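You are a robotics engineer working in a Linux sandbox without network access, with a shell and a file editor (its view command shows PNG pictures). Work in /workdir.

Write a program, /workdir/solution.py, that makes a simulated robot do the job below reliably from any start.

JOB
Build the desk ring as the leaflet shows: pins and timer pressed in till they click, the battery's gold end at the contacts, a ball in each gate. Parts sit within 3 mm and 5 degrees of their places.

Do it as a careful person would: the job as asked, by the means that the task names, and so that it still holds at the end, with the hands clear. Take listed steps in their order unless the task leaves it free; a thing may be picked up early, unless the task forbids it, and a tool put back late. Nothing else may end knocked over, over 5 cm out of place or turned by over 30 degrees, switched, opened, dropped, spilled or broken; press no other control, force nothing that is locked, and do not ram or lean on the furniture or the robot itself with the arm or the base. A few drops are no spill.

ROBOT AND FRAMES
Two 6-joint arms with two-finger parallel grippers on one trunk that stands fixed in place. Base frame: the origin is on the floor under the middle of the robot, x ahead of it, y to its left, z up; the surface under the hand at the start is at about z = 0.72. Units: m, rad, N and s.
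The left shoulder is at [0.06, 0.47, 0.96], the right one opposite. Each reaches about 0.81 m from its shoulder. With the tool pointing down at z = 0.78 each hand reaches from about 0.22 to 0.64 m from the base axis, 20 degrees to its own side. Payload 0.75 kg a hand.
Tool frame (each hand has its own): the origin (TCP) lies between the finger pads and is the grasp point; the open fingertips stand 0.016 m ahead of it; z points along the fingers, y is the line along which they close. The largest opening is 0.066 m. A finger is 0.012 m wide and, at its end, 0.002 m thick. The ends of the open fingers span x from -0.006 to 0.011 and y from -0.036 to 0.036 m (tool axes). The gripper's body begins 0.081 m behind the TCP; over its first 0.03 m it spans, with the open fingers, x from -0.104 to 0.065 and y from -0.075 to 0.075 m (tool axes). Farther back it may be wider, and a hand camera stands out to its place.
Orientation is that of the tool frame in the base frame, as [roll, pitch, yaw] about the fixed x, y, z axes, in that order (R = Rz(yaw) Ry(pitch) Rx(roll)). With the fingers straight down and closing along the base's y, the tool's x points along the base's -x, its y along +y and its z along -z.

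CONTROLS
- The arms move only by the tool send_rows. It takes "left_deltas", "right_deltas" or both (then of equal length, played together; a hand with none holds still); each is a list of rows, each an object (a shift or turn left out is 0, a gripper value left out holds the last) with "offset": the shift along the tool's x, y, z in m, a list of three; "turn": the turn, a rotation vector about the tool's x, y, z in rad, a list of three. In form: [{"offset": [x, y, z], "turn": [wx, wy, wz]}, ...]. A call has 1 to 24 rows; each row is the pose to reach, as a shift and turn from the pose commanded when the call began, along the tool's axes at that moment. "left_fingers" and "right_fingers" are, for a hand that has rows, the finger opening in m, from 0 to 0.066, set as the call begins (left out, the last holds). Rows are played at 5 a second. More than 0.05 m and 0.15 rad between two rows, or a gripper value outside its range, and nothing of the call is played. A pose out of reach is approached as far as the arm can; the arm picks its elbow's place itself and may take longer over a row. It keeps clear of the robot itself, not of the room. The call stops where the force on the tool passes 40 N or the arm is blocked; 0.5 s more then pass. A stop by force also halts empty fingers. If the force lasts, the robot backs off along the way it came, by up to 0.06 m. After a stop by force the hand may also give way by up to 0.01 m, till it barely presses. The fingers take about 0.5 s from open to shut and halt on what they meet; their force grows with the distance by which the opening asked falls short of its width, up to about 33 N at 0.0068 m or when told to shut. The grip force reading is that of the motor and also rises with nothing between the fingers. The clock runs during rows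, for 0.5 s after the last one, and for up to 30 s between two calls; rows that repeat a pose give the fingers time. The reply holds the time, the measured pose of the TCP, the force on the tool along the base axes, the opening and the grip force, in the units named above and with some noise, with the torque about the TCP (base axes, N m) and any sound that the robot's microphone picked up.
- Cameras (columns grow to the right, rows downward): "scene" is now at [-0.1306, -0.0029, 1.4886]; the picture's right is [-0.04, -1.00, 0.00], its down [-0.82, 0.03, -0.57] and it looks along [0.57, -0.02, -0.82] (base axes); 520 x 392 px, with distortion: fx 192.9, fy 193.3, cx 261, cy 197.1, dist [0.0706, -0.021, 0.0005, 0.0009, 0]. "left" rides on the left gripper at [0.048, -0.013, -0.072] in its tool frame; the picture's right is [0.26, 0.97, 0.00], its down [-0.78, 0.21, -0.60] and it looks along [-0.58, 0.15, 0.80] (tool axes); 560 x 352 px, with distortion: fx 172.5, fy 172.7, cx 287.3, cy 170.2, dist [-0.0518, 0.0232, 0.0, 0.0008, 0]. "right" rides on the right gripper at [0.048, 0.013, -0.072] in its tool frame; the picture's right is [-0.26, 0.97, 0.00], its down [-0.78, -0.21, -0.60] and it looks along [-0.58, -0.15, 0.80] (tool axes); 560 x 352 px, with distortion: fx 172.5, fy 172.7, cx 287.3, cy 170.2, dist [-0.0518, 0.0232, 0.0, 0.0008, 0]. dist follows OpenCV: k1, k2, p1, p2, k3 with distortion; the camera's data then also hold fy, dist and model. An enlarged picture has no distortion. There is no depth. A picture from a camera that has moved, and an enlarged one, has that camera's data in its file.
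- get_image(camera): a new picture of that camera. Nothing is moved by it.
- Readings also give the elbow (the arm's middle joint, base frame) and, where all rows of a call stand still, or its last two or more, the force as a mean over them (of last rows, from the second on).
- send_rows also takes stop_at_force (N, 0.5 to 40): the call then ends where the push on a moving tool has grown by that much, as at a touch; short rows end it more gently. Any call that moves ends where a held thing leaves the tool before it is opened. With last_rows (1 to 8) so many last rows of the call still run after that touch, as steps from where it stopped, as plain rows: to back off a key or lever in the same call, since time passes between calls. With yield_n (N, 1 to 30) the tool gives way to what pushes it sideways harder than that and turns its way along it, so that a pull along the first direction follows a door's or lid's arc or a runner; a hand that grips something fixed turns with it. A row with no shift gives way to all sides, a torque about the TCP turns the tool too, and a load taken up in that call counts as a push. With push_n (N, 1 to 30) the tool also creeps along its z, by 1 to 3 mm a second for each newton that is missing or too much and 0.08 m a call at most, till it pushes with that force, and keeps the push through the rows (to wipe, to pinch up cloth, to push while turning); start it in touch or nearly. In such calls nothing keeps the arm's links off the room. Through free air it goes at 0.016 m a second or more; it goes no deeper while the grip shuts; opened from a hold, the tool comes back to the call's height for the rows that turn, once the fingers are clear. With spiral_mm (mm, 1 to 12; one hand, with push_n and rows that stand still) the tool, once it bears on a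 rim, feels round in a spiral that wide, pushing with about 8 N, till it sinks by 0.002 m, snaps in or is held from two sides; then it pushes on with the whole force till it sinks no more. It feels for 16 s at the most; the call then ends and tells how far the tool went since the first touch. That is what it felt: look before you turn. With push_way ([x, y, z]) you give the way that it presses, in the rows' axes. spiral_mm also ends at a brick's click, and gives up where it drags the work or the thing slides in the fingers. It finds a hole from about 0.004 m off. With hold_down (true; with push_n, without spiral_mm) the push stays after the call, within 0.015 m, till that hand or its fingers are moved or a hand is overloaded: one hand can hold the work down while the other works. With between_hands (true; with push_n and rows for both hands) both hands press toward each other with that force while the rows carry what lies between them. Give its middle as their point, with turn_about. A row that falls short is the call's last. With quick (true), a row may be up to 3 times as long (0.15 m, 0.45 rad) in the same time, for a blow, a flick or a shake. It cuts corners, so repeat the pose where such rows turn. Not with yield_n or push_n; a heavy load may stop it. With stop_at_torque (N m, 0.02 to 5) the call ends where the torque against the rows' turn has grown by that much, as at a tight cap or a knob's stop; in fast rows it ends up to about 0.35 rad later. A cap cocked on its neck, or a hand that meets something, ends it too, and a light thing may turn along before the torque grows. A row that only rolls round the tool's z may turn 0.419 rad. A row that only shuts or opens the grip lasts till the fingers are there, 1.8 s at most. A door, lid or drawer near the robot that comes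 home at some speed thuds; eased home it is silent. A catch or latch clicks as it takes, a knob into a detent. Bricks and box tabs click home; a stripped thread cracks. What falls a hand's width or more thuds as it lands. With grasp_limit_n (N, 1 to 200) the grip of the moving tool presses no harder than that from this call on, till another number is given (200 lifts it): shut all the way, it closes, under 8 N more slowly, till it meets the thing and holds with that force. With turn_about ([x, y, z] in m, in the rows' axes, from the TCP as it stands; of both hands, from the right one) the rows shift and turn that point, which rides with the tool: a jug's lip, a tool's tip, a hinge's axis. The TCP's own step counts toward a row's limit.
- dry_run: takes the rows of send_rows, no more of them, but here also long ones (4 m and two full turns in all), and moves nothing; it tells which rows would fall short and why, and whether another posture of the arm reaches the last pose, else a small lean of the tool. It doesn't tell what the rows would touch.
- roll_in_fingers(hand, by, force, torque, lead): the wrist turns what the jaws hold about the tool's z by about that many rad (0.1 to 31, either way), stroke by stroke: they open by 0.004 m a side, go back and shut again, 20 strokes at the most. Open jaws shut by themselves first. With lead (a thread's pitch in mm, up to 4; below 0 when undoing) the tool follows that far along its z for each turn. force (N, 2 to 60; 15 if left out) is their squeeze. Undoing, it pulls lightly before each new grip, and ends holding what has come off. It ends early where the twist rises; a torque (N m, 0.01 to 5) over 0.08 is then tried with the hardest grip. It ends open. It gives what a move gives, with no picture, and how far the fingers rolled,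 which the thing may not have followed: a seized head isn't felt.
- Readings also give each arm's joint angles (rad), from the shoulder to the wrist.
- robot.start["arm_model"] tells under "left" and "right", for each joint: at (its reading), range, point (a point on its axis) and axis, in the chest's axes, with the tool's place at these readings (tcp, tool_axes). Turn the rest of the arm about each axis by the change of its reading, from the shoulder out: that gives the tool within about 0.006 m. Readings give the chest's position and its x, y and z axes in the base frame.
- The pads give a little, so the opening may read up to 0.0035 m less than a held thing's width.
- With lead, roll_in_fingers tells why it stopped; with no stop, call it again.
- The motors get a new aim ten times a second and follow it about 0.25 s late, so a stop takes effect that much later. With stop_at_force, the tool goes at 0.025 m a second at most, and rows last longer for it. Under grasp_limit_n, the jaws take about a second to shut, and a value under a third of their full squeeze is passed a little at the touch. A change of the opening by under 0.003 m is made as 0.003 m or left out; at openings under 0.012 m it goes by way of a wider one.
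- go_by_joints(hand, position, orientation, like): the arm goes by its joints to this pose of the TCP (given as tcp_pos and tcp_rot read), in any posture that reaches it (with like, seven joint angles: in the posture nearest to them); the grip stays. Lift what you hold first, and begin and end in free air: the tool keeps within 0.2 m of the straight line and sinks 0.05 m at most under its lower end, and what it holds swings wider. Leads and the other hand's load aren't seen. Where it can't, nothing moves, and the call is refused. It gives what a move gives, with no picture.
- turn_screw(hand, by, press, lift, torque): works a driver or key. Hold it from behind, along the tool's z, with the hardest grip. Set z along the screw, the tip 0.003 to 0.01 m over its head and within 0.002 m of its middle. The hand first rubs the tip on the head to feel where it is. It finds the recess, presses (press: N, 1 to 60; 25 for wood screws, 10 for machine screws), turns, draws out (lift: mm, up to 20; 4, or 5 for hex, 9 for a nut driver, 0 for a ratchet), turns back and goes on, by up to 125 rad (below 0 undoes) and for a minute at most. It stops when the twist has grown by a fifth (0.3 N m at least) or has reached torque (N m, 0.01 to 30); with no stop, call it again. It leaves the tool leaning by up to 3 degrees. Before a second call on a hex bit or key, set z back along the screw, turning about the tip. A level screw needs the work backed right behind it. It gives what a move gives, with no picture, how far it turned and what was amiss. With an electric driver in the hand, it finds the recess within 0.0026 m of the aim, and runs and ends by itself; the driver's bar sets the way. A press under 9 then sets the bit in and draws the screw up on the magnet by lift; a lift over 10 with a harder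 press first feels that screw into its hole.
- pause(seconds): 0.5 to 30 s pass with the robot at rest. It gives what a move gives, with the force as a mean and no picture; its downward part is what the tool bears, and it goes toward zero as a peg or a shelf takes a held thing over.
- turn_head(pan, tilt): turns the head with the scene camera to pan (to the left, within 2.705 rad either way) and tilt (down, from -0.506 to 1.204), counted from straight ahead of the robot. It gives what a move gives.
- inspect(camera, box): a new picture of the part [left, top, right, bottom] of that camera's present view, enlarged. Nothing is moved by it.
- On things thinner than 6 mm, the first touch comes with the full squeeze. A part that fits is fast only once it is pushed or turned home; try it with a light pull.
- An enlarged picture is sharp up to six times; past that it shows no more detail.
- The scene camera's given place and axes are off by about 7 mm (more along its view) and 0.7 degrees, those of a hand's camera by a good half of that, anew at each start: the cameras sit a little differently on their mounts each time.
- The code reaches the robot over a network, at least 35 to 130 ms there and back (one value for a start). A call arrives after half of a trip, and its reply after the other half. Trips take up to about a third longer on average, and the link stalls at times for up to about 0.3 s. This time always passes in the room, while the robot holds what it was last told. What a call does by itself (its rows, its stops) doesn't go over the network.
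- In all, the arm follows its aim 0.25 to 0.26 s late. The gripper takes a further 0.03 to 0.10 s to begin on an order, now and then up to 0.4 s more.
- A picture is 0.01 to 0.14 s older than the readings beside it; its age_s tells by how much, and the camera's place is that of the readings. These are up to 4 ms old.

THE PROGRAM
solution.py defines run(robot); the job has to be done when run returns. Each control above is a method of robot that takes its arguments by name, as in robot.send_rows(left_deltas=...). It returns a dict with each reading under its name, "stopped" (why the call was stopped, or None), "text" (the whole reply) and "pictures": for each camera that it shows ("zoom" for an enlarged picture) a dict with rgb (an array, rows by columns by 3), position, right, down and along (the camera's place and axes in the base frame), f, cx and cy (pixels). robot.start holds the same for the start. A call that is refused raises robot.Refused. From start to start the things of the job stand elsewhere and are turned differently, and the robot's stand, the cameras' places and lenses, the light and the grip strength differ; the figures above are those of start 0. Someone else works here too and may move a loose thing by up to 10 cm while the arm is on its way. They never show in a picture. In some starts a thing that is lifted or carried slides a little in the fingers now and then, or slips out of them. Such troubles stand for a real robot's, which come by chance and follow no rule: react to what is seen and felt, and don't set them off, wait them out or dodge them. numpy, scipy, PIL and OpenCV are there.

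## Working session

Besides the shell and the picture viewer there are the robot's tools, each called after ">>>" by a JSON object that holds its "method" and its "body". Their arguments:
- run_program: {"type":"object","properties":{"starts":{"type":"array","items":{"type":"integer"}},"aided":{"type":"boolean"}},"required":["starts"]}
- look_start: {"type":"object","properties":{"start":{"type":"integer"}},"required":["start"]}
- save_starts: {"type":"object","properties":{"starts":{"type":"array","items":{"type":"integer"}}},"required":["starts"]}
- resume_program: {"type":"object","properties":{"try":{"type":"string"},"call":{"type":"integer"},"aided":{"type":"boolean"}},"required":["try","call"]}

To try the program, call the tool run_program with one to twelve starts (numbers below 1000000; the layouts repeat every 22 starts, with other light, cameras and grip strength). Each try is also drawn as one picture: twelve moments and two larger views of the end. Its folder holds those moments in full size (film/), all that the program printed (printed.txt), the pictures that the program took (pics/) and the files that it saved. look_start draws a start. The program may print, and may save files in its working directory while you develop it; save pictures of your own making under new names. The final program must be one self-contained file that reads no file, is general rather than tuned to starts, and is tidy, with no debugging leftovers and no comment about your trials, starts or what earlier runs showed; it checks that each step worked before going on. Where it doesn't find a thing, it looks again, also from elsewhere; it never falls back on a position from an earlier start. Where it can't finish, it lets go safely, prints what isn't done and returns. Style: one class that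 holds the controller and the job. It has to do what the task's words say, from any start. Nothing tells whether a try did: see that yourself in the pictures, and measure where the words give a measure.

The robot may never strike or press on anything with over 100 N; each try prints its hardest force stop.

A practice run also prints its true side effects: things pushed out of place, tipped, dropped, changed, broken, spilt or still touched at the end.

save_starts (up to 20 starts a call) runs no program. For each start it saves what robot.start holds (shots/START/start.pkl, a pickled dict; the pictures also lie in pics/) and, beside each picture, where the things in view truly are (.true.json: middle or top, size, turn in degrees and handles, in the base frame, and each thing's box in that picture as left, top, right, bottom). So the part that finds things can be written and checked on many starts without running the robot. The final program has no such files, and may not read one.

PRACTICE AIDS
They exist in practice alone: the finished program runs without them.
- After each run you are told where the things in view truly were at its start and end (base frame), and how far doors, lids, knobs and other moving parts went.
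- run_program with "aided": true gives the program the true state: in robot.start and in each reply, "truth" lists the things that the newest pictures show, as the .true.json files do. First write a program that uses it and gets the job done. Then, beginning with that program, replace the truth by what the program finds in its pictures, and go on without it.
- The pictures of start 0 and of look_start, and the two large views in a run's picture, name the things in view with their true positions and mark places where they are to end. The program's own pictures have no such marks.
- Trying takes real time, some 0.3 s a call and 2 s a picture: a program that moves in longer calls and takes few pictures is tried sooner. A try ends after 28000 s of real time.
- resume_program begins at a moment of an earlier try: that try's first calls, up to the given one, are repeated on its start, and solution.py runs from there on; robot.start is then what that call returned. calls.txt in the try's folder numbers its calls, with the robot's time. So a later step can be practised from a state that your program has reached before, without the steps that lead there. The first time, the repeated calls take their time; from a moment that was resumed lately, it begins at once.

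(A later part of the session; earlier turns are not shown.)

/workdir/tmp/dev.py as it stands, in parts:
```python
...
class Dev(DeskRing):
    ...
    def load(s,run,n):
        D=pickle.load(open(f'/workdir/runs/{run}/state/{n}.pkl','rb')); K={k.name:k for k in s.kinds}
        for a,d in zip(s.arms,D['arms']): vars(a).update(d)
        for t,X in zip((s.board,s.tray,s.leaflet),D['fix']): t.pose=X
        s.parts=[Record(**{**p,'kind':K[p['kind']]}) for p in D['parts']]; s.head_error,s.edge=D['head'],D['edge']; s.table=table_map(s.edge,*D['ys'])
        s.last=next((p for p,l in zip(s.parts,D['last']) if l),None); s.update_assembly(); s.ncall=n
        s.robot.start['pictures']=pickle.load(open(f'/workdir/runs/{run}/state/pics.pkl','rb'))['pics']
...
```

```bash
cd /workdir; cat src/d_view.py src/e_find.py
```

```text
# ---------------------------------------------------------------- pictures

def told_pose(picture):
    axes = np.array([picture['right'], picture['down'], picture['along']]).T
    return frame(Rotation.from_matrix(axes).as_matrix(), picture['position'])


def make_view(picture, pose, hiding=()):
    """A picture with its camera's pose, and the things (shape, pose) that may hide others in it."""
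    rgb = picture['rgb']
    return Record(rgb=rgb, tone=cv2.GaussianBlur(rgb.astype(np.float32), (0, 0), 0.6), pose=pose,
                  size=np.array(rgb.shape[1::-1]), hiding=list(hiding), maps=None, colours=None,
                  focal=np.array([picture['f'], picture.get('fy', picture['f'])]),
                  centre=np.array([picture['cx'], picture['cy']]) - 0.5,
                  lens=np.array(picture.get('dist', np.zeros(5)), float))


def pixels_of(view, points):
    local = apply(inverse(view.pose), points)
    flat = local[..., :2] / np.maximum(local[..., 2:], 1e-3)
    if view.lens.any():
        k1, k2, p1, p2, _ = view.lens
        x, y = flat[..., 0], flat[..., 1]
        r2 = np.minimum(x * x + y * y, 4.0)
        scale = 1 + k1 * r2 + k2 * r2 ** 2
        flat = np.stack([x * scale + 2 * p1 * x * y + p2 * (r2 + 2 * x * x),
                         y * scale + p1 * (r2 + 2 * y * y) + 2 * p2 * x * y], -1)
    return flat * view.focal + view.centre


def rays_of(view, pixels):
    flat = (np.asarray(pixels, float).reshape(-1, 1, 2) - view.centre) / view.focal
    flat = cv2.undistortPoints(flat, np.eye(3), view.lens)[:, 0]
    return np.c_[flat, np.ones(len(flat))] @ view.pose[:3, :3].T


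def on_plane(view, pixels, height):
    rays = rays_of(view, pixels)
    return view.pose[:3, 3] + rays * (height - view.pose[2, 3]) / np.minimum(rays[:, 2:], -1e-3)


def in_picture(view, points, margin=3):
    pixels = pixels_of(view, points)
    ahead = (points - view.pose[:3, 3]) @ view.pose[:3, 2] > 0.01
    return ahead & ((pixels > margin) & (pixels < view.size - 1 - margin)).all(-1)


def unhidden(view, points):
    """Which of these points none of the other things hides."""
    free = np.ones(len(points), bool)
    rays = points - view.pose[:3, 3]
    for shape, pose in view.hiding:
        middle = apply(pose, shape.middle) - view.pose[:3, 3]
        near = np.flatnonzero(free & (np.linalg.norm(np.cross(unit(rays), middle), axis=1) < shape.radius))
        if len(near):
            free[near] = cast(apply(pose, shape.triangles) - view.pose[:3, 3], rays[near])[0] > 0.997
    return free


def thinned(items, most):
    return items[np.linspace(0, len(items) - 1, min(len(items), most)).astype(int)]


def outline(view, shape, pose, most=450):
    """The edge points of a shape that can be seen: their numbers, and which lie on its contour."""
    eye = apply(inverse(pose), view.pose[:3, 3])
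    rays = shape.points - eye
    facing = [np.einsum('ij,ij->i', unit(rays), n) for n in shape.normals]
    contour = (facing[0] < 0) != (facing[1] < 0)
    chosen = np.flatnonzero(contour | shape.sharp & (np.maximum(*facing) < -0.04))
    chosen = thinned(chosen[in_picture(view, apply(pose, shape.points[chosen]))], 2 * most)
    share = cast(shape.triangles - eye, rays[chosen])[0]
    chosen = chosen[(1 - share) * np.linalg.norm(rays[chosen], axis=1) < 0.5 * MM]
    chosen = thinned(chosen[unhidden(view, apply(pose, shape.points[chosen]))], most)
    return chosen, contour[chosen]


def project_edges(view, shape, pose, chosen):
    """Where these edge points lie in the picture, and the way across each edge."""
    at = pixels_of(view, apply(pose, shape.points[chosen]))
    along = unit(pixels_of(view, apply(pose, shape.points[chosen] + 1e-4 * shape.tangents[chosen])) - at)
    return at, np.c_[-along[:, 1], along[:, 0]]


def match_edges(view, at, across, width):
    """The offset to the likeliest colour step beside each point, and how much it counts."""
    reach = int(2.5 * width + 2)
    offsets = np.arange(-reach - 2, reach + 2.1, 0.5)
    profile = 0
    for side in (-1.5, 0, 1.5):
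        base = at + side * np.c_[across[:, 1], -across[:, 0]]
        grid = (base[:, None] + across[:, None] * offsets[:, None]).astype(np.float32)
        profile = profile + cv2.remap(view.tone, grid, None, cv2.INTER_LINEAR, borderMode=cv2.BORDER_REPLICATE) / 3
    step = np.linalg.norm(profile[:, 4:] - profile[:, :-4], axis=2)
    before, here, after = step[:, :-2], step[:, 1:-1], step[:, 2:]
    peak = (here > before) & (here >= after)
    offsets = offsets[3:-3] + peak * 0.25 * (before - after) / np.minimum(before - 2 * here + after, -1e-6)
    strength = np.maximum(peak * here * 10 / np.sqrt(profile[:, 3:-3].mean(2) + 12) - 5, 0)
    strength = strength / (strength + 25)
    best = np.arange(len(at)), (strength * np.exp(-0.5 * (offsets / (1.3 * width)) ** 2)).argmax(1)
    return offsets[best], strength[best]


def fit(views, shape, pose, spread, widths=(6, 4, 2.5, 1.5, 1, 1), prior=None, axes=np.eye(3)):
    """Move a shape till its edges lie on those in the pictures.

    spread tells how far it may be off the prior pose, along and about the given axes. The result has the
    pose, the share of the visible edges that were met, and what the pictures tell of the pose."""
    centred = shift(shape.middle)
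    prior = (pose if prior is None else prior) @ centred
    scale = np.kron(np.eye(2), axes) / np.asarray(spread, float)
    belief = scale @ scale.T
    result, seen = Record(pose=pose, quality=0.0, count=0, knowledge=belief), None
    for number, width in enumerate(widths):
        if number % 2 == 0:
            seen = [outline(view, shape, result.pose)[0] for view in views]
        found = []
        for view, chosen in zip(views, seen):
            if len(chosen) >= 6:
                at, across = project_edges(view, shape, result.pose, chosen)
                offset, weight = match_edges(view, at, across, width)
                found.append((view, shape.points[chosen], at + across * offset[:, None], across, weight))
        for _ in range(2 if found else 0):
            pose = result.pose @ centred
            knowledge, pull, met = belief.copy(), belief @ difference(prior, pose), []
            for view, local, goal, across, weight in found:
                points = apply(result.pose, local)
                at = pixels_of(view, points + 1e-5 * np.eye(4, 3)[:, None])
                miss = np.einsum('ij,ij->i', goal - at[3], across)
                slope = np.einsum('kij,ij->ik', at[:3] - at[3], across) / 1e-5
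                slope = np.c_[slope, np.cross(points - pose[:3, 3], slope)]
                trust = weight / (1 + (miss / (0.7 * width)) ** 2) ** 2 / (0.7 + 0.8 * width) ** 2
                knowledge += slope.T @ (slope * trust[:, None])
                pull += slope.T @ (trust * miss)
                met += list(np.minimum(weight * 2, 1) * np.exp(-0.5 * (miss / 0.9) ** 2))
            result = Record(pose=displaced(pose, np.linalg.solve(knowledge, pull)) @ inverse(centred),
                            quality=np.mean(met), count=len(met), knowledge=knowledge)
    return result


def edge_maps(view):
    """For eight directions, how plain an edge across that direction is near each pixel."""
    if view.maps is None:
        dx, dy = (cv2.Sobel(view.tone, cv2.CV_32F, *order) / 4 for order in ((1, 0), (0, 1)))
        xx, xy, yy = ((a * b).sum(2) for a, b in ((dx, dx), (dx, dy), (dy, dy)))
        view.maps = np.zeros((8, *xx.shape), np.float32)
        for plain, angle in zip(view.maps, np.arange(8, dtype=np.float32) * np.pi / 8):
            step = np.sqrt(np.abs(xx * np.cos(angle) ** 2 + xy * np.sin(2 * angle) + yy * np.sin(angle) ** 2))
            plain += cv2.GaussianBlur(cv2.dilate(step / (step + 30), np.ones((3, 3))), (0, 0), 1.2)
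        view.maps[:, [0, -1]] = view.maps[:, :, [0, -1]] = 0.2
    return view.maps


def surface(view, shape, pose):
    """Points spread over what a view shows of a shape, and the colour at each."""
    triangles = apply(pose, shape.triangles) - view.pose[:3, 3]
    at = pixels_of(view, apply(pose, shape.corners))
    rays = rays_of(view, at.min(0) + np.ptp(at, axis=0) * (np.indices((12, 12)).T + 0.5) / 12)
    share, hit = cast(triangles, rays)
    met = np.isfinite(share)
    points = view.pose[:3, 3] + rays[met] * share[met, None]
    seen = unhidden(view, points)
    return points[seen], shape.colours[hit[met][seen]]


def sample(view, maps, layers, points):
    at = np.clip(pixels_of(view, points) + 0.5, 0, view.size - 1).astype(int)
    return maps[layers, at[..., 1], at[..., 0]].mean(-1, dtype=np.float32) if len(layers) else 0.0


def colour_match(view, shape, pose, steps=np.zeros((1, 3))):
    points, colours = surface(view, shape, pose)
    return sample(view, view.colours, [list(COLOURS).index(c) for c in colours], points + steps[:, None])


def search(view, shape, poses, steps):
    """These poses, each moved by the step that best meets the picture's edges and colours; the best first."""
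    scores = np.zeros((len(poses), len(steps)))
    for score, pose in zip(scores, poses):
        chosen = outline(view, shape, pose, 160)[0]
        across = project_edges(view, shape, pose, chosen)[1]
        ways = np.round(np.arctan2(across[:, 1], across[:, 0]) / np.pi * 8).astype(int) % 8
        score += sample(view, edge_maps(view), ways, apply(pose, shape.points[chosen]) + steps[:, None])
        if view.colours is not None:
            score += 0.5 * colour_match(view, shape, pose, steps)
    return (shift(steps[scores.argmax(1)]) @ poses)[np.argsort(-scores.max(1))]


def lattice(*ranges, step):
    """All shifts on a grid within these distances along x, y and z."""
    return np.array(list(itertools.product(*(np.arange(-round(r / step), round(r / step) + 1) * step for r in ranges))))


def turned(pose, point, vector):
    """The pose turned about one of its own points."""
    centre = apply(pose, point)
    return shift(centre) @ frame(turn(vector)) @ shift(-centre) @ pose


def refind(views, shape, guess, reach, twist, lean=0.025, axes=np.eye(3)):
    """Fit a shape that may have slid and turned in the plane of the first two axes; the first view is searched."""
    spread = reach, reach, 1.5 * MM, lean, lean, twist
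    found = fit(views, shape, guess, spread, axes=axes)
    if found.quality < 0.85:
        step = max(2.5 * np.linalg.norm(apply(guess, shape.middle) - views[0].pose[:3, 3]) / views[0].focal[0], reach / 20)
        spins = lattice(0, 0, twist, step=max(step / shape.radius, twist / 8))
        starts = search(views[0], shape, [turned(guess, shape.middle, axes @ spin) for spin in spins],
                        lattice(reach, reach, 0, step=step) @ axes.T)[:2]
        found = max([found] + [fit(views, shape, start, spread, prior=guess, axes=axes) for start in starts],
                    key=lambda found: found.quality * min(found.count, 60))
    return found


def label_up(view, pose):
    """The battery's pose, turned over if the face that is seen tells so: only its top has white print."""
    over = shift(0, 0, 17.6 * MM) @ about('x', np.pi)
    for face in (pose, pose @ over):
        points = apply(face, lattice(0.013, 0.009, 0, step=0.5 * MM) + (-0.006, 0, 0.0176))
        points = points[in_picture(view, points) & unhidden(view, points)]
        if len(points) > 1200 and unit(view.pose[:3, 3] - points[0]) @ face[:3, 2] > 0.5:
            red = view.tone[(*pixels_of(view, points).astype(int).T[::-1], 0)]
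            return face if np.percentile(red, 94) > 1.35 * np.median(red) else face @ over
    return pose


def behind(views, things):
    """The same views, with these things hiding what lies behind them."""
    return [Record(**{**vars(view), 'hiding': view.hiding + [(thing.kind.shape, thing.pose) for thing in things]})
            for view in views]


# ---------------------------------------------------------------- finding things

COLOURS = {'table': (1, 1, 1), 'white': (1.1, 1.08, 1.08), 'steel': (0.95, 0.92, 0.9), 'slate': (0.54, 0.55, 0.58),
           'grey': (0.68, 0.72, 0.8), 'black': (0.25, 0.25, 0.25), 'wood': (1.18, 1, 0.84), 'green': (0.34, 0.66, 0.52),
           'orange': (0.84, 0.45, 0.24), 'copper': (0.83, 0.45, 0.24), 'yellow': (0.98, 0.81, 0.33),
           'gold': (0.86, 0.7, 0.31), 'blue': (0.31, 0.47, 0.82), 'purple': (0.54, 0.34, 0.6)}
PLAINEST_FIRST = 'green', 'copper', 'orange', 'blue', 'purple', 'grey', 'black', 'steel'
SURVEY_SCALE = 0.9 * MM


def disc(radius):
    return cv2.getStructuringElement(cv2.MORPH_ELLIPSE, (2 * radius + 1,) * 2)


def blurred(image, size):
    """A quick blur over about this many metres of an overhead view."""
    shrink = max(1, int(size / SURVEY_SCALE / 3))
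    small = cv2.resize(image.astype(np.float32), None, fx=1 / shrink, fy=1 / shrink, interpolation=cv2.INTER_AREA)
    return cv2.resize(cv2.GaussianBlur(small, (0, 0), size / SURVEY_SCALE / shrink), image.shape[1::-1])


def colour_maps(tone, shown):
    """How well each pixel goes with each colour, judged against the bare table near it."""
    def split(rgb):
        level = rgb.mean(-1, keepdims=True)
        return (rgb - level) / (level + 0.12), np.log(level[..., 0] + 0.05)

    level = tone.mean(2) + 1
    tint = tone / level[..., None]
    plain = shown & (np.ptp(tint, axis=2) < 0.3) & (level > 0.6 * np.percentile(level[shown], 70))
    plain &= np.linalg.norm(tint - np.median(tint[plain], 0), axis=2) < 0.1
    white = (blurred(tone * plain[..., None], 0.04) + 0.02 * np.median(tone[plain], 0)) / (blurred(plain, 0.04) + 0.02)[..., None]
    hue, light = split(tone / white)
    maps = np.zeros((len(COLOURS), *shown.shape), np.float16)
    for likely, own_hue, own_light in zip(maps, *split(np.array(list(COLOURS.values()), np.float32))):
        spread = float(0.06 + 0.22 * np.linalg.norm(own_hue) + 0.04 * (own_light < -1))
        likely += np.exp(-0.5 * (((hue - own_hue) ** 2).sum(2) / spread ** 2 + (light - own_light) ** 2 / 0.2))
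    maps *= shown / (maps.max(0) + 0.1)
    around = cv2.medianBlur(level.clip(1, 255).astype(np.uint8), 13)
    glint = (level / around / 0.12 - 9.4).clip(0, 1) * (light > 0.15) * shown
    maps[list(COLOURS).index('steel')] = cv2.GaussianBlur(cv2.dilate(glint, disc(7)), (0, 0), 2)
    return maps


def overhead(views, low, high):
    """Enlarged pictures from one place joined into one that looks straight down on this part of the table."""
    eye = views[0].pose[:3, 3]
    size = ((high - low)[::-1] / SURVEY_SCALE).astype(int)
    whole = Record(pose=frame(np.array([[0, -1, 0], [-1, 0, 0], [0, 0, -1.0]]), eye), size=size, lens=np.zeros(5),
                   focal=np.full(2, (eye[2] - TABLE) / SURVEY_SCALE), centre=(high - eye[:2])[::-1] / SURVEY_SCALE,
                   hiding=[], maps=None)
    total, weights = np.zeros((*size[::-1], 3), np.float32), np.zeros(size[::-1], np.float32)
    for view in views:
        corners = np.float32(view.size * [(0.4, 0.4), (0.6, 0.4), (0.6, 0.6), (0.4, 0.6)])
        warp = cv2.getPerspectiveTransform(corners, np.float32(pixels_of(whole, on_plane(view, corners, TABLE))))
        at = np.indices(view.size).T
        inside = np.minimum(at, view.size - 1 - at).min(-1).clip(0, 8) * (rays_of(view, at)[:, 2] < -0.2).reshape(at.shape[:2])
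        tile, weight = (cv2.warpPerspective(image, warp, tuple(size), flags=way)
                        for image, way in ((view.rgb, cv2.INTER_CUBIC), (np.float32(inside), cv2.INTER_LINEAR)))
        both = (weight > 1) & (weights > 1)
        gain = np.median(total[both].sum(1) / weights[both] / (tile[both].sum(1) + 0.1)) if both.sum() > 200 else 1
        total += (weight * float(gain))[..., None] * tile
        weights += weight
    whole.shown = weights > 0
    whole.tone = cv2.GaussianBlur(total / np.maximum(weights, 1e-6)[..., None], (0, 0), 0.6)
    whole.colours = colour_maps(whole.tone, whole.shown)
    return whole


def near_edge(view, board):
    """How far ahead the table begins, in front of the board."""
    (left, top), (right, _) = pixels_of(view, board[:3, 3] + [(0, 0.35, 0), (0, -0.35, 0)]).astype(int)
    bare = view.colours[0, top:, left:right] > 0.3
    beyond = np.argmax(np.r_[bare.mean(1), 0] < 0.07)
    rows = beyond - np.argmax(bare[:beyond][::-1], 0)
    return on_plane(view, ((left + right) / 2, top + np.median(rows)), TABLE)[0, 0]


def on_table(view, edge):
    rows = np.arange(view.size[1])
    return view.shown & (on_plane(view, np.c_[0 * rows + view.size[0] / 2, rows], TABLE)[:, :1] > edge)


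def cover(view, triangles, margin=2):
    """The pixels on which these triangles lie."""
    mask = np.zeros(view.size[::-1], np.uint8)
    for corners in np.round(pixels_of(view, triangles).clip(-9000, 9000)).astype(np.int32):
        cv2.fillConvexPoly(mask, corners, 1)
    return cv2.dilate(mask, disc(margin)) > 0


def likely_pixels(view, kind, free, count):
    """The pixels round which the picture has the most of a kind's colour and of edges."""
    size = 0.45 * kind.shape.radius
    colour = view.colours[list(COLOURS).index(kind.colour)]
    interest = blurred(colour * free, size) * blurred(edge_maps(view).mean(0) * free, size)
    for _ in range(count):
        pixel = cv2.minMaxLoc(interest)[3]
        yield pixel
        cv2.circle(interest, pixel, int(1.1 * kind.shape.radius / SURVEY_SCALE), 0, -1)


def settled(view, kind, pose, heights):
    """A part moved along the line of sight till it rests on what is there."""
    sight = apply(pose, kind.centre) - view.pose[:3, 3]
    poses = shift(np.arange(-0.04, 0.04, 0.5 * MM)[:, None] * sight / -sight[2]) @ pose
    return poses[np.argmax(headroom(heights, poses, kind.footing) < 0.25 * MM)]


def guess_at(view, kind, pixel, rests, floor, reach, rise=0.0005, lean=0.003):
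    """The likeliest of the ways in which a thing can lie at a pixel, fitted to the picture."""
    radius, poses = kind.shape.radius, []
    for rest in rests:
        middle = apply(rest, kind.centre)
        place = shift(on_plane(view, pixel, floor + middle[2])[0])
        upright_round = len(kind.turns) > 2 and abs(rest[2, 2]) > 0.99
        count = 1 if upright_round else int(np.clip(radius / MM, 24, 120))
        poses += list(place @ about('z', np.arange(count) * 2 * np.pi / count) @ shift(-middle) @ rest)
    starts = search(view, kind.shape, poses, lattice(reach, reach, 0, step=1.5 * MM + radius / 60))[:5]
    fits = [fit([view], kind.shape, start, [0.01, 0.01, rise, lean, lean, 0.2], (5, 4, 3, 2, 1.5, 1, 1)) for start in starts]
    for found in fits:
        found.merit = merit(view, kind, found)
    return max(fits, key=lambda found: found.merit)


def merit(view, kind, found):
    return found.quality * min(found.count / 20, 1) + 0.5 * np.mean(colour_match(view, kind.shape, found.pose))


def still_there(view, kind, pose, least):
    found = fit([view], kind.shape, pose, (0.003, 0.003, 0.001, 0.01, 0.01, 0.03), (3, 2, 1.5, 1))
    moved_by = np.linalg.norm(apply(found.pose, kind.shape.middle) - apply(pose, kind.shape.middle))
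    return moved_by < 0.008 and merit(view, kind, found) > least


def find_fixture(view, kind, free, **freedom):
    guesses = (guess_at(view, kind, pixel, kind.rests, TABLE, reach, **freedom)
               for pixel in likely_pixels(view, kind, free, 4) for reach in (0.04, 0.09))
    return next((found.pose for found in guesses if found.merit > 0.85), None)


def find_leaflet(view, kind, board):
    behind = shift(board[0, 3] + 0.22, board[1, 3], TABLE) @ about('z', np.arange(-10, 11) * DEG)
    start = search(view, kind.shape, behind, lattice(0.11, 0.15, 0, step=3 * MM))[0]
    return fit([view], kind.shape, start, [0.01, 0.01, 0.001, 0.003, 0.003, 0.1]).pose


def find_parts(view, kind, count, things, free, heights):
    """The poses of up to so many more parts of a kind, among things that are known."""
    view, = behind([view], things)
    usual = 2 if kind.name == 'pin' else 1
    leaning = [frame(turn(way * 0.35)) @ kind.rests[0] for way in np.r_[np.eye(2, 3), -np.eye(2, 3)]]
    pixels, pool, chosen = list(likely_pixels(view, kind, free, count + 3)), [], []
    firm = cv2.erode(heights, disc(4))
    for rests, lean, doubt in ((kind.rests[:usual], 0.003, 0), (leaning, 0.2, 0.04), (kind.rests[usual:], 0.003, 0.06)):
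        for pixel, floor in itertools.product(pixels if rests else (), (TABLE, BOARD_TOP, TRAY_TOP)):
            if abs(firm[cells(on_plane(view, pixel, floor + 0.008)[0])] - floor) < 6 * MM or lean > 0.1 and floor == TABLE:
                found = guess_at(view, kind, pixel, rests, floor, 0.6 * kind.shape.radius + 3 * MM, lean=lean)
                if lean > 0.1:
                    found.pose = settled(view, kind, found.pose, firm)
                found.merit -= doubt
                if headroom(firm, found.pose[None], kind.footing if found.pose[2, 2] > 0.9 else kind.skin)[0] > -4 * MM:
                    pool.append(found)
        chosen = []
        for found in sorted(pool, key=lambda found: -found.merit):
            found.sight = unit(apply(found.pose, kind.centre) - view.pose[:3, 3])
            apart = [np.linalg.norm(np.cross(found.sight, apply(c.pose, kind.centre) - view.pose[:3, 3])) for c in chosen]
            if len(chosen) < count and min(apart, default=1) > 0.6 * kind.shape.radius:
                chosen.append(found)
        if len(chosen) == count and chosen[-1].merit > 1.0:
            break
    return [found for found in chosen if found.merit > 0.85]
```

```bash
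cd /workdir; cat tmp/sym.py; cat tmp/symall.sh; cat tmp/ed.py; cat tmp/sum.py; cat tmp/lg.sh; cat tmp/an21.py
```

```text
import os; os.environ['OMP_NUM_THREADS']='1'
from vt import *
import time,traceback
cv2.setNumThreads(1)
class Sym(DeskRing):
    def __init__(s,n,seed=0):
        super().__init__(Record(start={})); D=pickle.load(open(f'/workdir/tmp/det{n}.pkl','rb')); s.K={k.name:k for k in s.kinds}; s.n=n
        s.rng=np.random.default_rng(n+100*seed); s.out=[]; s.edge=D['edge']; s.G={a.name:np.eye(4) for a in s.arms}; s.w=.066
        for name,X in D['things']:
            if name in s.K: s.parts.append(Record(kind=s.K[name],pose=X,seat=None,home=False,examined=False))
            else: getattr(s,name).pose=levelled(X,BOARD_TOP) if name=='board' else X
        ys=[t.pose[1,3] for t in s.things()]; s.table=table_map(s.edge,min(ys)-.03,max(ys)+.03)
        for a in s.arms: a.calibrated=True; a.error=s.rng.normal(0,1,9)*[.015,.002,.002,.025,.02,.035,.006,.006,.001]; a.parked=True
    def grip(s,a): return s.G[a.name]
    def opening(s,a): return s.w
    def travel(s,a,g,fingers=None):
        for b in s.arms: b.parked=b is not a
        s.G[a.name]=g
        if leeway(joints_for(a,g))<-.05: s.out.append('REACH!')
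    def line(s,a,*g,**k):
        s.G[a.name]=g[-1]
        if leeway(joints_for(a,g[-1]))<-.05: s.out.append('reach!')
    def park(s,a): a.parked=True
    def survey(s): pass
    def scan(s,*a): pass
    def look(s,*a): return None
    def set_fingers(s,*a): pass
    def send(s,*a,**k): pass
    def jit(s,X,mid,t,r): return turned(shift(*s.rng.normal(0,t,2),0)@X,mid,(0,0,s.rng.normal(0,r)))
    def measure_part(s,a,p,reach=0):
        if s.fixture_under(p.pose) is not s.board and s.seat_at(p.kind,p.pose,.01) is None:
            X=s.jit(p.pose,p.kind.shape.middle,1.5*MM,.06 if p.kind.name=='pin' else .02); H=s.ground(p)[1]
            if headroom(H,X[None],p.kind.footing)[0]>=min(headroom(H,p.pose[None],p.kind.footing)[0],0)-MM: p.pose=X
    def measure_neighbours(s,*a): pass
    def measure_fixture(s,f,v): s.set_fixture(f,s.jit(f.pose,np.zeros(3),.5*MM,.001)); return f.pose
    def measure_hold(s,a,around): a.hold=a.hold@shift(*s.rng.normal(0,.8*MM,3)*[1,0,1]); a.sure=True
    def close_on(s,a,w,o): s.w=w-MM
    def press(s,p): s.hand_over(p,0); s.out.append('P'); s.mark_home(p)
    def take(s,leg):
        ok=super().take(leg); s.out.append(f"{leg.part.kind.name[:3]}{leg.arm.name[0].upper()}{leg.cost:.0f}"+('' if ok else 'x')+('' if leg.skew[0,0]+leg.skew[1,1]>1.999 else 'S')); return ok
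    def examine(s,p): s.out.append('E'); super().examine(p)
    def slide_board(s,x): s.out.append('B'); super().slide_board(x)
    def note(s,t):
        s.out.append(f'<{str(t)[:34]}>'); s.troubles+=3
        for a in s.arms:
            if not a.parked: a.mishaps.append(s.grip(a))
        s.dump()
    def survey(s):
        for a in s.arms: a.parked=True
    def dump(s): pickle.dump(dict(fix=[t.pose for t in(s.board,s.tray,s.leaflet)],parts=[{**vars(p),'kind':p.kind.name} for p in s.parts],err=[a.error for a in s.arms]),open(f'/workdir/tmp/sym{s.n}.pkl','wb'))
    def restore(s):
        D=pickle.load(open(f'/workdir/tmp/sym{s.n}.pkl','rb'))
        for t,X in zip((s.board,s.tray,s.leaflet),D['fix']): t.pose=X
        s.parts=[Record(**{**p,'kind':s.K[p['kind']]}) for p in D['parts']]
        for a,e in zip(s.arms,D['err']): a.error=e
        return s
def topdown(s,extra=()):
    H=s.ground()[0][200:850,150:1350][::-1,::-1]; im=cv2.applyColorMap(np.clip((H-.71)*4500,0,255).astype(np.uint8),cv2.COLORMAP_TURBO)[...,::-1]; return np.ascontiguousarray(im)
if __name__=='__main__':
    for n in sys.argv[2:]:
        t=time.time(); s=Sym(int(n),int(sys.argv[1]))
        try: s.build()
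        except Exception: s.out.append(traceback.format_exc()[-300:])
        o=[x for k,x in enumerate(s.out) if not(x[0]=='<' and x in s.out[:k])]
        print(n,'OK ' if not s.undone() else 'FAIL',f'{time.time()-t:.0f}s',' '.join(o)[:420],flush=True)
cd /workdir; seed=$1; shift; L=${@:-$(seq 22 41)}
echo $L | tr ' ' '\n' | xargs -P2 -n1 python tmp/sym.py $seed | sort > tmp/sym.txt; cat tmp/sym.txt
def rep(f,*pairs):
    f=f if '/' in f else [g for g in __import__('glob').glob('/workdir/src/*.py') if g.split('/')[-1].startswith(f)][0]
    s=open(f).read()
    for a,b in zip(pairs[::2],pairs[1::2]):
        assert s.count(a)==1,(s.count(a),a)
        s=s.replace(a,b)
    open(f,'w').write(s)
def setdef(f,name,text):
    "replace a function or method (up to the next def/section at the same or lower indent)"
    import re
    f=[g for g in __import__('glob').glob('/workdir/src/*.py') if g.split('/')[-1].startswith(f)][0]
    s=open(f).read(); m=re.search(r'^( *)def '+name+r'\(',s,re.M); ind=len(m.group(1))
    lines=s[m.start():].split('\n'); n=1
    while n<len(lines) and (not lines[n].strip() or len(lines[n])-len(lines[n].lstrip())>ind): n+=1
    while not lines[n-1].strip(): n-=1
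    rest='\n'.join(lines[n:])
    s=s[:m.start()]+(text.strip('\n')+'\n'+rest if text.strip() else rest.lstrip('\n'))
    open(f,'w').write(s)
import sys,glob,re
for d in sorted(glob.glob(f'/workdir/runs/{sys.argv[1]}*')):
    L=open(d+'/log.txt').read().split('\n')
    print('==',d.split('/')[-1],'legs',sum('LEG' in l for l in L),'spirals',sum('!!' in l and 'right tool' not in l and (': [' in l) for l in L),'approaches',sum('line approach' in l for l in L),L[-2][:60])
    for l in L:
        m=re.search(r'fit#\d+ (\w+) .* q([\d.]+)',l)
        if 'TROUBLE' in l or 'Error' in l or 'PUT' in l and 'None' in l or m and m.group(1)!='neighbours' and float(m.group(2))<.5 or '!!' in l and 'SANK' not in l and 'heard: snap'!=l.split('False ')[-1].strip(): print('  ',l[:150])
lg () 
{ 
    awk -v a=$2 -v b=$3 '{n=substr($1,2)+0} n>=a&&n<=b' runs/$1/log.txt | grep -v "neighbours" | cut -c1-${4:-135}
}
import re,glob,sys,numpy as np
np.set_printoptions(precision=1,suppress=True,linewidth=200)
for d in sorted(glob.glob(f'runs/{sys.argv[1]}*')):
    L=open(d+'/log.txt').read().split('\n'); E={'left':[],'right':[]}; prev=''
    for l in L:
        m=re.search(r'travel (\w+) \[([^\]]*)\]',l)
        if m: arm=m.group(1); p=np.array(m.group(2).split(),float); r=np.hypot(p[0]-60,abs(p[1]-(470 if arm=='left' else -470)))
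        m=re.search(r'line approach \[([^\]]*)\]\[([^\]]*)\]',l)
        if m and 'line approach' not in prev: E[arm].append([r,*map(float,m.group(1).split()),*map(float,m.group(2).split())])
        prev=l
    for a,e in E.items():
        e=np.array(e)
        if len(e)<5: continue
        for nm,s in (('near',e[:,0]<400),('far ',e[:,0]>=400)):
            if s.sum()>1: print(d[-2:],a[0],nm,s.sum(),'mean',e[s,1:4].mean(0),'sd',e[s,1:4].std(0),'maxxy',np.hypot(e[s,1],e[s,2]).max().round(1))
```

```bash
cd /workdir; python tmp/an21.py 024; python - <<'E'
import pickle,numpy as np
for n in range(22,42):
    D=pickle.load(open(f'/workdir/tmp/det{n}.pkl','rb'))
    b=[X for name,X in D['things'] if name=='board'][0]
    print(n,round(D['edge'],3),b[:2,3].round(3),'ahead-edge',round(b[0,3]-D['edge'],3), 'yaw',round(np.degrees(np.arctan2(b[1,0],b[0,0]))))
E
```

```text
22 l far  10 mean [-0.8  0.5 -1.2] sd [1.  1.1 1.9] maxxy 2.8
22 r near 2 mean [ 0.8 -0.2 -0.2] sd [1.1 0.2 0.9] maxxy 1.9
22 r far  22 mean [-0.  -0.1 -0.8] sd [0.9 1.  1.1] maxxy 2.7
23 l far  18 mean [-0.3  0.1 -0.3] sd [1.  0.5 1.7] maxxy 3.4
23 r far  13 mean [ 0.1 -0.3 -0.6] sd [1.1 0.9 1.3] maxxy 2.9
24 l near 2 mean [ 0.2 -0.2  0.2] sd [0.2 0.4 0. ] maxxy 0.7
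24 l far  76 mean [ 0.6 -0.2 -0. ] sd [1.  0.9 1.2] maxxy 4.0
24 r far  10 mean [-0.6  0.2 -0.8] sd [0.7 0.9 1.1] maxxy 1.9
31 l far  91 mean [ 0.3 -0.3  0.1] sd [1.1 1.  1.4] maxxy 4.1
31 r far  69 mean [0.3 0.2 0.4] sd [1.  1.1 1.4] maxxy 4.1
33 l near 2 mean [-0.  -0.2  0.9] sd [0.6 0.3 0.2] maxxy 0.9
33 l far  37 mean [ 0.1  0.  -0.3] sd [0.8 0.7 1.6] maxxy 2.9
33 r far  11 mean [ 0.  -0.7 -1.7] sd [0.7 0.8 1.1] maxxy 2.1
22 0.293 [ 0.513 -0.058] ahead-edge 0.22 yaw -88
23 0.343 [0.556 0.105] ahead-edge 0.213 yaw -83
24 0.343 [0.571 0.113] ahead-edge 0.228 yaw -84
25 0.293 [0.476 0.052] ahead-edge 0.183 yaw -90
26 0.244 [0.45  0.113] ahead-edge 0.206 yaw -89
27 0.293 [ 0.514 -0.065] ahead-edge 0.221 yaw -92
28 0.294 [ 0.516 -0.063] ahead-edge 0.222 yaw -87
29 0.243 [0.445 0.   ] ahead-edge 0.202 yaw -90
30 0.243 [ 0.408 -0.084] ahead-edge 0.165 yaw 0
31 0.343 [0.559 0.   ] ahead-edge 0.216 yaw -93
32 0.343 [ 0.552 -0.009] ahead-edge 0.209 yaw -88
33 0.343 [0.536 0.108] ahead-edge 0.193 yaw -89
34 0.244 [ 0.437 -0.104] ahead-edge 0.193 yaw -7
35 0.244 [ 0.445 -0.1  ] ahead-edge 0.201 yaw -90
36 0.243 [0.456 0.013] ahead-edge 0.213 yaw -88
37 0.243 [ 0.454 -0.036] ahead-edge 0.211 yaw -88
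38 0.293 [0.495 0.   ] ahead-edge 0.202 yaw -90
39 0.342 [ 0.5   -0.038] ahead-edge 0.158 yaw -87
40 0.243 [0.458 0.006] ahead-edge 0.215 yaw 5
41 0.342 [ 0.536 -0.006] ahead-edge 0.194 yaw -86
```

```bash
cd /workdir; . tmp/lg.sh; grep -n "press\|snap\|TROUBLE\|!!" runs/024_start22/log.txt | cut -c1-210 | tail -60
```

```text
171:[209 60s]   !! send_rows True the right : [0.0017, 0.0015, -0.0057] / stopped in row 2 (right hand): SANK; CM
187:[226 62s]   !! send_rows True the right : [-0.0001, -0.0005, -0.007] / stopped in row 2 (right hand): SANK; CM
242:[284 80s]   line press [-7.8 -3.8 -3.1][ 0.2  0.8 -0.3] F [-4.4  2.1 19. ] w0.0 [ -0.  -0. -10.]
243:[285 81s]   line press [-9.  -4.  -4.3][ 0.1  1.  -0.3] F [-3.9  1.3 28. ] w0.0 [ -0.  -0. -18.]
244:[286 81s]   !! send_rows True heard: snap / stopped in row 8 (left hand): the force on the tool passed its limit at 49 N (the readings are from after the stop); CM
245:[286 81s] TROUBLE the left arm was stopped: stopped in row 8 (left hand): the force on the tool passed its limit at 49 N (the readings are from after the stop); the commanded pose is now the measured one
254:[310 83s]   line press [-2.4  2.4 -5.9][ 0.4  0.8 -0.1] F [-0.4  1.  16.4] w0.0 [ -0.  -0. -10.]
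255:[311 83s]   line press [-0.5  2.6 -6.3][ 0.4  0.6 -0.1] F [ 0.8 -0.5 25.1] w0.0 [ -0.  -0. -18.]
256:[312 83s]   !! send_rows True stopped in row 8 (left hand): the force on the tool passed its limit at 42 N (the readings are from after the stop); CM
257:[312 83s] TROUBLE the left arm was stopped: stopped in row 8 (left hand): the force on the tool passed its limit at 42 N (the readings are from after the stop); the commanded pose is now the measured one
264:[332 86s]   line press [-2.6  2.6 -7.2][0.7 0.7 0.1] F [ 5.1 -3.7 15.7] w0.0 [ -0.  -0. -10.]
265:[333 86s]   line press [-4.2  2.2 -7.9][0.9 0.9 0. ] F [ 3.8 -4.  29.7] w0.0 [ -0.  -0. -18.]
266:[334 86s]   line press [-3.   2.7 -7.9][ 0.4  0.7 -0. ] F [ 2.6 -2.8 34. ] w0.0 [ -0.  -0. -26.]
267:[335 86s]   line press [-1.2  1.4 -3.7][0.4 0.3 0. ] F [-0.7  0.8 -2.5] w0.0 
272:[342 87s]   !! send_rows False heard: snap
273:[342 87s]   line press [-2.6 -1.3 -6. ][-0.5  0.7 -0.1] F [ 1.8  2.6 12.8] w0.0 [ -0.  -0. -10.]
274:[343 87s]   line press [-1.3 -1.1 -4.8][-0.1  0.1 -0.1] F [-0.1 -1.2 -1.3] w0.0 
279:[350 88s]   !! send_rows False heard: snap
280:[350 88s]   line press [-1.2  1.3 -4.4][ 0.4  0.3 -0.2] F [ 2.6 -3.7 16.4] w0.0 [ -0.  -0. -10.]
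281:[351 88s]   line press [ 0.1 -0.2 -2.6][ 0.6  0.4 -0.1] F [-0.7  0.6 -1.6] w0.0 
286:[357 88s]   line press [ 0.6  0.2 -2.9][-0.1  0.  -0.2] F [ 2.1  4.2 14.2] w0.0 [ -0.  -0. -10.]
287:[358 88s]   !! send_rows False heard: snap
288:[358 88s]   line press [-1.2 -1.7 -6.3][-0.4  0.4  0.1] F [ 3.8  5.7 18.5] w0.0 [ -0.  -0. -18.]
289:[359 88s]   line press [-1.  -1.3 -2.2][-0.1  0.2  0. ] F [ 0.7 -0.8 -1.8] w0.0 
300:[370 90s]   !! send_rows False heard: snap
302:[371 90s]   !! send_rows True stopped in row 2 (right hand): the force on the tool passed its limit at 40 N (the readings are from after the stop); CM
303:[371 90s] TROUBLE the right arm was stopped: stopped in row 2 (right hand): the force on the tool passed its limit at 40 N (the readings are from after the stop); the commanded pose is now the measured one
```

```bash
cd /workdir; . tmp/lg.sh; lg 024_start22 359 372 170; echo; grep -n "put\|insert\|line.*F" runs/021_start25/log.txt | grep -i "insert\|press" | cut -c1-140 | tail -22;  sed -n '368,373p' runs/024_start22/calls.txt | cut -c1-400
```

```text
[359 88s]   line press [-1.  -1.3 -2.2][-0.1  0.2  0. ] F [ 0.7 -0.8 -1.8] w0.0 
[359 89s] LEG timer right cost 0.1 from [ 350.7 -470.9  720. ] tilt 7 w 36.0 hold [ 1.6  0.  28.4] skew [0. 0. 0.] to [447.  -51.5 736.3]
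[360 89s]   travel right [ 352.2 -470.2  808.4] [-0.1 -3.3 -0.4][-0.1 -0.   0.2]
[362 89s]   fit#95 > timer q0.82 n276 [-2.4  0.6 -0.5][-0.3 -0.5 -0. ]
[363 89s]   line approach [ 1.9 -0.4  0.7][-0.  -0.4 -0.1] F [-1.2  0.4  1.6] w50.0 
[365 89s]   line take [-0.3  0.  -2. ][-0.1  0.2 -0.3] F [-0.1  0.  -2.4] w34.9 
[366 89s]   travel right [447.  -53.1 824.7] [-0.5  0.6 -1.3][-0.3  0.2  0.2]
[368 89s]   fit#97 > timer q0.81 n250 [ 0.   1.3 -0.1][-0.1  0.2  0.2]
[368 90s]   fit#98 fixture board q0.71 n701 [1.4 0.5 0.9][-0.   0.2  0. ]
[369 90s]   line approach [ 0.9  0.  -0.2][-0.2 -0.2  0.2] F [1.1 0.2 2.3] w34.9 
[370 90s]   !! send_rows False heard: snap
[370 90s]   line insert [ 0.4 -0.8  0.4][ 0.1 -0.1 -0. ] F [ 1.7  1.8 19.6] w34.9 [ -0.  -0. -12.]
[371 90s]   !! send_rows True stopped in row 2 (right hand): the force on the tool passed its limit at 40 N (the readings are from after the stop); CM
[371 90s] TROUBLE the right arm was stopped: stopped in row 2 (right hand): the force on the tool passed its limit at 40 N (the readings are from after the stop); the com
[372 90s]   line travel [ 0.1 -1.2 -5. ][-0.3  0.4  0.3] F [-0.5  0.2 -2.4] w49.7 

180:[222 61s]   line insert [-1.5  1.  -2.3][0.2 0.2 0.1] F [-0.8  1.4 11.9] w36.2 [-0. -0. -5.]
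194:[237 63s]   line insert [ 0.2 -1.4  0.2][-0.3  0.  -0.1] F [ 0.7  0.  15.8] w36.2 [-0. -0. -5.]
222:[269 77s]   line insert [0.1 0.2 5.3][ 0.4 -0.1  0.2] F [-7.6 -5.8  7.8] w14.5 None
257:[306 91s]   line insert [-3.2  0.4 -0.9][ 0.2  0.3 -0. ] F [-2.2  2.5  4.4] w14.5 None
293:[345 106s]   line insert [-3.8  0.9 -3.3][ 0.2  0.5 -0.4] F [-9.9  5.5  5.4] w14.5 None
316:[389 126s]   line insert [-0.5 -0.4  0.9][-0.1  0.1  0. ] F [-0.3  0.3  3.7] w14.5 None
327:[401 127s]   line press [-1.2 -1.4 -5.6][-0.3  0.4  0.1] F [-0.4 -1.8 15.6] w0.0 [ -0.  -0. -10.]
328:[402 127s]   line press [-1.2 -0.9 -5.8][-0.6  0.4  0.2] F [-0.6  0.  -2.2] w0.0 
338:[413 128s]   line press [ -4.4   1.  -11.3][ 0.5  0.7 -0. ] F [ 0.1 -0.6 12.7] w0.0 [ -0.  -0. -10.]
339:[414 128s]   line press [-3.6  0.8 -7.4][ 0.5  0.8 -0.2] F [-1.4  1.2 -2.1] w0.0 
344:[420 129s]   line press [-0.6 -1.2 -4.1][-0.3  0.1  0.1] F [ 0.5  2.4 13.2] w0.0 [ -0.  -0. -10.]
345:[421 129s]   line press [-1.1 -1.9 -4.4][-0.4  0.2  0.1] F [ 3.3  4.3 13.5] w0.0 [ -0.  -0. -18.]
347:[422 129s]   line press [-1.8 -3.5 -7.9][-0.9  0.5  0.1] F [ 3.3  5.3 17.6] w0.0 [ -0.  -0. -26.]
348:[423 129s]   line press [-0.  -0.5 -3.9][-0.4  0.2  0.2] F [ 0.   0.  -2.3] w0.0 
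355:[431 130s]   line press [-3.1 -0.  -3.9][ 0.2  0.3 -0.2] F [-1.8  0.6 13.4] w0.0 [ -0.  -0. -10.]
356:[432 130s]   line press [-3.   0.4 -3.8][ 0.3  0.4 -0.1] F [-0.4 -2.3  9.5] w0.0 [ -0.  -0. -18.]
358:[433 130s]   line press [-4.3  1.8 -7.5][ 0.7  0.8 -0.3] F [ 4.3 -6.  13.4] w0.0 [ -0.  -0. -26.]
359:[434 130s]   line press [-3.1  1.1 -4.3][ 0.4  0.6 -0. ] F [-0.1  0.2 -2.5] w0.0 
372:[446 132s]   line insert [0.5 1.5 5.5][0.4 0.1 0.2] F [ -5.9 -11.6  26.1] w34.8 [ -0.  -0. -12.]
402:[498 140s]   line insert [ 0.   0.4 -0.5][0.1 0.1 0. ] F [-1.3  1.3  0.6] w25.0 None
423:[519 143s]   line insert [-1.4  1.7 -0.1][ 0.4  0.2 -0. ] F [-1.  -0.7  1.1] w14.3 None
453:[552 146s]   line insert [ 0.5 -0.1 -0.3][-0.1 -0.1 -0.1] F [ 0.6 -0.2  1.2] w14.3 None
368 649.1 s get_image
369 651.7 s send_rows
370 653.9 s send_rows
371 654.8 s send_rows
372 656.6 s send_rows
373 662.0 s send_rows
```

```bash
cd /workdir; grep -h "LEG pin" -A16 runs/024_start23/log.txt | grep -v neighbours | cut -c1-150 | sed -n 1,75p
```

```text
[225 76s] LEG pin right cost 4.1 from [ 469.2 -165.4  722.7] tilt 0 w 15.6 hold [ 0.   0.  36.5] skew [0. 0. 0.] to [331.8  11.7 732.1]
[226 76s]   travel left [ 300.  600. 1030.] [ 2.1  0.8 -5.7][-0.6  0.9 -0.2]
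[227 76s]   travel right [ 469.2 -165.4  819.2] [-0.7 -3.  -1.4][ 0.1  0.3 -0.1]
[229 76s]   fit#68 > pin q0.68 n148 [-2.4  0.   1.1][-0.3 -0.   0.9]
[230 76s]   line approach [-0.3 -0.6  0. ][-0.2 -0.1  0.2] F [-0.7 -1.1  1.4] w30.0 
[232 76s]   line take [-1.1 -0.1 -3. ][-0.2  0.2  0.2] F [-0.8 -0.9 -2.1] w14.5 
[234 76s]   travel right [331.8  11.7 828.6] [-0.1 -0.  -2. ][-0.2  0.2 -0. ]
[236 77s]   fit#72 > pin q0.72 n114 [-0.3 -0.1  1.4][0.3 0.1 0. ]
[236 77s]   fit#73 fixture board q0.58 n873 [-1.9  2.1 -2.3][-0.1 -0.1 -0.5]
[237 77s]   line approach [-0.4 -1.1 -0.1][-0.1 -0.2  0.3] F [0.8 0.9 1.5] w14.5 
[238 77s]   line insert [1.1 0.4 5.6][ 0.2 -0.3 -0. ] F [-3.6 -7.2  8.5] w14.5 None
[239 77s]   !! send_rows True the right : [0.0011, 0.0006, -0.0079] / stopped in row 2 (right hand): SANK; CM
[241 77s]   line let_go [-1.1 -1.4 -6.9][-0.5  0.2  0.2] F [-0.5 -0.9 -1.5] w29.5 
[243 77s]   fit#74 > pin q0.49 n148 [ 1.9  0.8 -0.8][-0.6 -0.4 -0.3]
--
[243 83s] LEG pin right cost 10.9 from [ 579.8 -359.5  728. ] tilt 0 w 15.6 hold [-12.    0.   24.5] skew [0. 0. 0.] to [446.8 -75.8 747.9]
[245 83s]   travel right [ 581.7 -335.   800. ] [ 2.3 -0.2  5. ][ 0.  -0.6 -0.1]
[247 84s]   fit#76 > pin q0.66 n201 [-0.   0.4  2.2][-0.7  0.7  0.1]
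[247 84s]   fit#77 > pin q0.44 n156 [0.1 0.4 0.4][-2.1  0.1 -0. ]
[248 84s]   line approach [-0.8  0.3 -0.3][-0.1  0.  -0.2] F [-5.1 -0.9  2.3] w29.5 
[250 84s]   line take [-1.   0.7 -3.1][0.  0.4 0. ] F [-1.4 -0.8 -2. ] w14.5 
[252 84s]   travel right [459.1 -97.  819.9] [ 1.1  0.4 -0.5][ 0.  -0.1  0. ]
[254 84s]   fit#78 > pin q0.72 n162 [-0.4  0.7  0.5][ 0.4  0.2 -0.1]
[254 84s]   fit#79 fixture tray q0.86 n390 [0.1 0.2 0.1][-0.1  0.   0.1]
[255 84s]   line put [ 0.3 -1.4  0.7][-0.2  0.2 -0.2] F [-1.1 -2.8  8.8] w14.5 [-0.  -0.  -1.5]
[257 84s]   line let_go [-1.3 -0.2 -4.2][-0.2  0.3  0.2] F [ 0.2  0.  -2.1] w29.5 
[259 85s]   fit#80 > pin q0.62 n199 [ 2.  -0.1  1.4][ 0.6  0.3 -0. ]
[259 85s]   fit#81 > pin q0.45 n151 [ 1.9 -0.3 -0.4][ 0.7  0.9 -0.2]
[259 85s] PUT pin seat None [ -73.9 -107.9    8.9][78.1 45.9 -0.5]
[259 90s] LEG pin right cost 8.4 from [448.8 -75.8 749.5] tilt 38 w 15.6 hold [-9.5  0.  35.8] skew [0. 0. 0.] to [530.9  17.9 732.1]
[260 90s]   travel right [ 466.7 -106.9  818.7] [ 2.2 -0.6 -1.2][-0.4 -0.5 -0.2]
[262 91s]   fit#84 > pin q0.70 n189 [ 0.4 -0.1 -0. ][-0.5  0.3 -0.1]
[262 91s]   fit#85 > pin q0.38 n192 [-0.2  0.5 -1.1][-0.6  0.2 -0.2]
[263 91s]   line approach [1.8 0.1 0.5][ 0.1 -0.4 -0.1] F [-1.5 -0.8  1.7] w29.5 
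[265 91s]   line take [-0.2 -1.  -3.4][-0.2 -0.   0.4] F [ 4.1  2.4 -1.2] w14.7 
[266 91s]   travel right [528.6   8.7 827.9] [-0.5  0.1 -0.7][0.  0.  0.1]
[268 91s]   fit#88 > pin q0.82 n144 [ 0.2  1.4 -1.9][ 4.4 -0.3  0.1]
[268 92s]   fit#89 fixture board q0.72 n900 [ 2.  -0.7 -1. ][-0.2 -0.6 -0.5]
[269 92s]   line approach [-0.6 -1.3 -1.6][-0.2 -0.1  0.3] F [-3.9 -3.9  2.2] w14.5 
[270 92s]   line insert [0.  1.2 4.3][ 0.3 -0.1 -0. ] F [-6.2 -6.1  7. ] w14.5 None
[271 92s]   !! send_rows True the right : [0.0018, 0.0046, -0.0064] / stopped in row 2 (right hand): SANK; CM
[273 92s]   line let_go [-3.3 -2.  -6. ][-0.4  0.1  0.1] F [ 4.8  4.  -1.9] w22.7 
[275 92s]   fit#90 > pin q0.48 n141 [ 0.9  3.7 -0.2][-1.6 -1.   1.6]
[275 92s]   fit#91 fixture board q0.61 n734 [-0.7  1.2 -2. ][-0.3 -0.6  0.1]
--
[275 98s] LEG pin right cost 10.9 from [ 506.1 -144.1  728. ] tilt 0 w 15.6 hold [-12.    0.   24.5] skew [0. 0. 0.] to [441.4 -60.  748. ]
[278 98s]   travel right [ 522.1 -162.7  800. ] [-0.2 -0.6 -1.7][-0.2  0.   0.1]
[280 98s]   fit#92 > pin q0.64 n202 [-0.5  0.1  1.5][-0.1  1.2  0.1]
[280 98s]   fit#93 > pin q0.43 n157 [-0.5  0.1 -0.1][0.7 0.9 0.1]
[281 99s]   line approach [2.7 1.  2. ][ 0.3 -0.5 -0.1] F [0.  0.1 0.1] w29.7 
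[282 99s]   line approach [-1.6 -0.1 -5.7][-0.4  0.5  0. ] F [ 4.9  2.3 -1.8] w29.7 
[283 99s]   line approach [-0.4 -0.  -2.6][-0.2  0.1 -0.1] F [-5.7 -2.3  1.3] w29.5 
[285 99s]   line take [-1.2 -0.1 -3.9][-0.1  0.4  0. ] F [-0.4  0.9 -1.5] w14.5 
[287 99s]   travel right [416.9 -60.  820. ] [-1.2  0.3 -2.1][-0.3 -0.  -0.2]
[289 99s]   fit#96 > pin q0.73 n121 [-0.7 -0.   4.1][-0.   0.3 -0.1]
[289 99s]   fit#97 fixture tray q0.75 n287 [1.  0.3 0.2][-0.2  0.1  0. ]
[290 99s]   line put [-0.4  0.4  0.8][-0.2  0.   0.1] F [ 1.8  0.9 10.3] w14.5 [-0.  -0.  -1.5]
[292 99s]   line let_go [-2.  -0.2 -4.9][-0.4  0.2  0.4] F [-0.6 -1.  -2.9] w29.5 
[294 99s]   fit#98 > pin q0.72 n199 [-0.7 -4.1  0.7][ 1.  -1.1 -0. ]
[294 100s]   fit#99 > pin q0.50 n154 [-0.5 -4.1 -0.6][-0.3  1.5  0.2]
--
[294 105s] LEG pin left cost 10.2 from [441.6 -63.9 749. ] tilt 54 w 15.6 hold [ 7.3  0.  38. ] skew [0. 0. 0.] to [329.1 217.1 732.1]
[296 105s]   travel right [ 300. -600. 1030.] [ 2.5 -2.2 -6.2][0.5 0.7 0.2]
[299 106s]   travel left [403.5 -65.  815.6] [-2.7 -0.4 -6.9][0.2 0.8 0. ]
[301 106s]   fit#102 > pin q0.75 n161 [ 3.7 -0.1 -1.9][-0.3  0.8  0.7]
[301 106s]   fit#103 > pin q0.43 n174 [ 4.5 -0.3 -1.7][-0.8 -0.9  0.8]
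[301 111s] LEG pin right cost 12.6 from [445.3 -63.7 746.9] tilt 7 w 15.6 hold [11.9  0.  22.9] skew [0. 0. 0.] to [410.  -91.4 748. ]
[303 111s]   travel left [ 300.  600. 1030.] [ 2.8 -1.7 -5.8][-0.2  0.9  0. ]
[304 112s]   travel right [422.4 -64.9 818.7] [-1.  -0.9 -1.6][-0.1  0.  -0.1]
[306 112s]   fit#106 > pin q0.74 n187 [-4.5 -0.3  1.5][ 0.7 -0.4 -0.6]
[306 112s]   fit#107 > pin q0.38 n168 [-3.4 -0.3 -0.1][-0.   0.2 -0.8]
[307 112s]   line approach [1.  1.8 0.9][ 0.4 -0.4  0. ] F [1.3 0.  0.6] w22.5 
[309 113s]   line take [-0.9  0.8 -1. ][0.  0.1 0. ] F [-0.4 -1.2 -2. ] w14.7 
[310 113s]   travel right [410.  -68.5 819.9] [-1.3 -0.6 -3.4][-0.3  0.2 -0.1]
[312 113s]   fit#110 > pin q0.80 n148 [-0.1  0.8  1.1][ 2.3  0.  -0.6]
```

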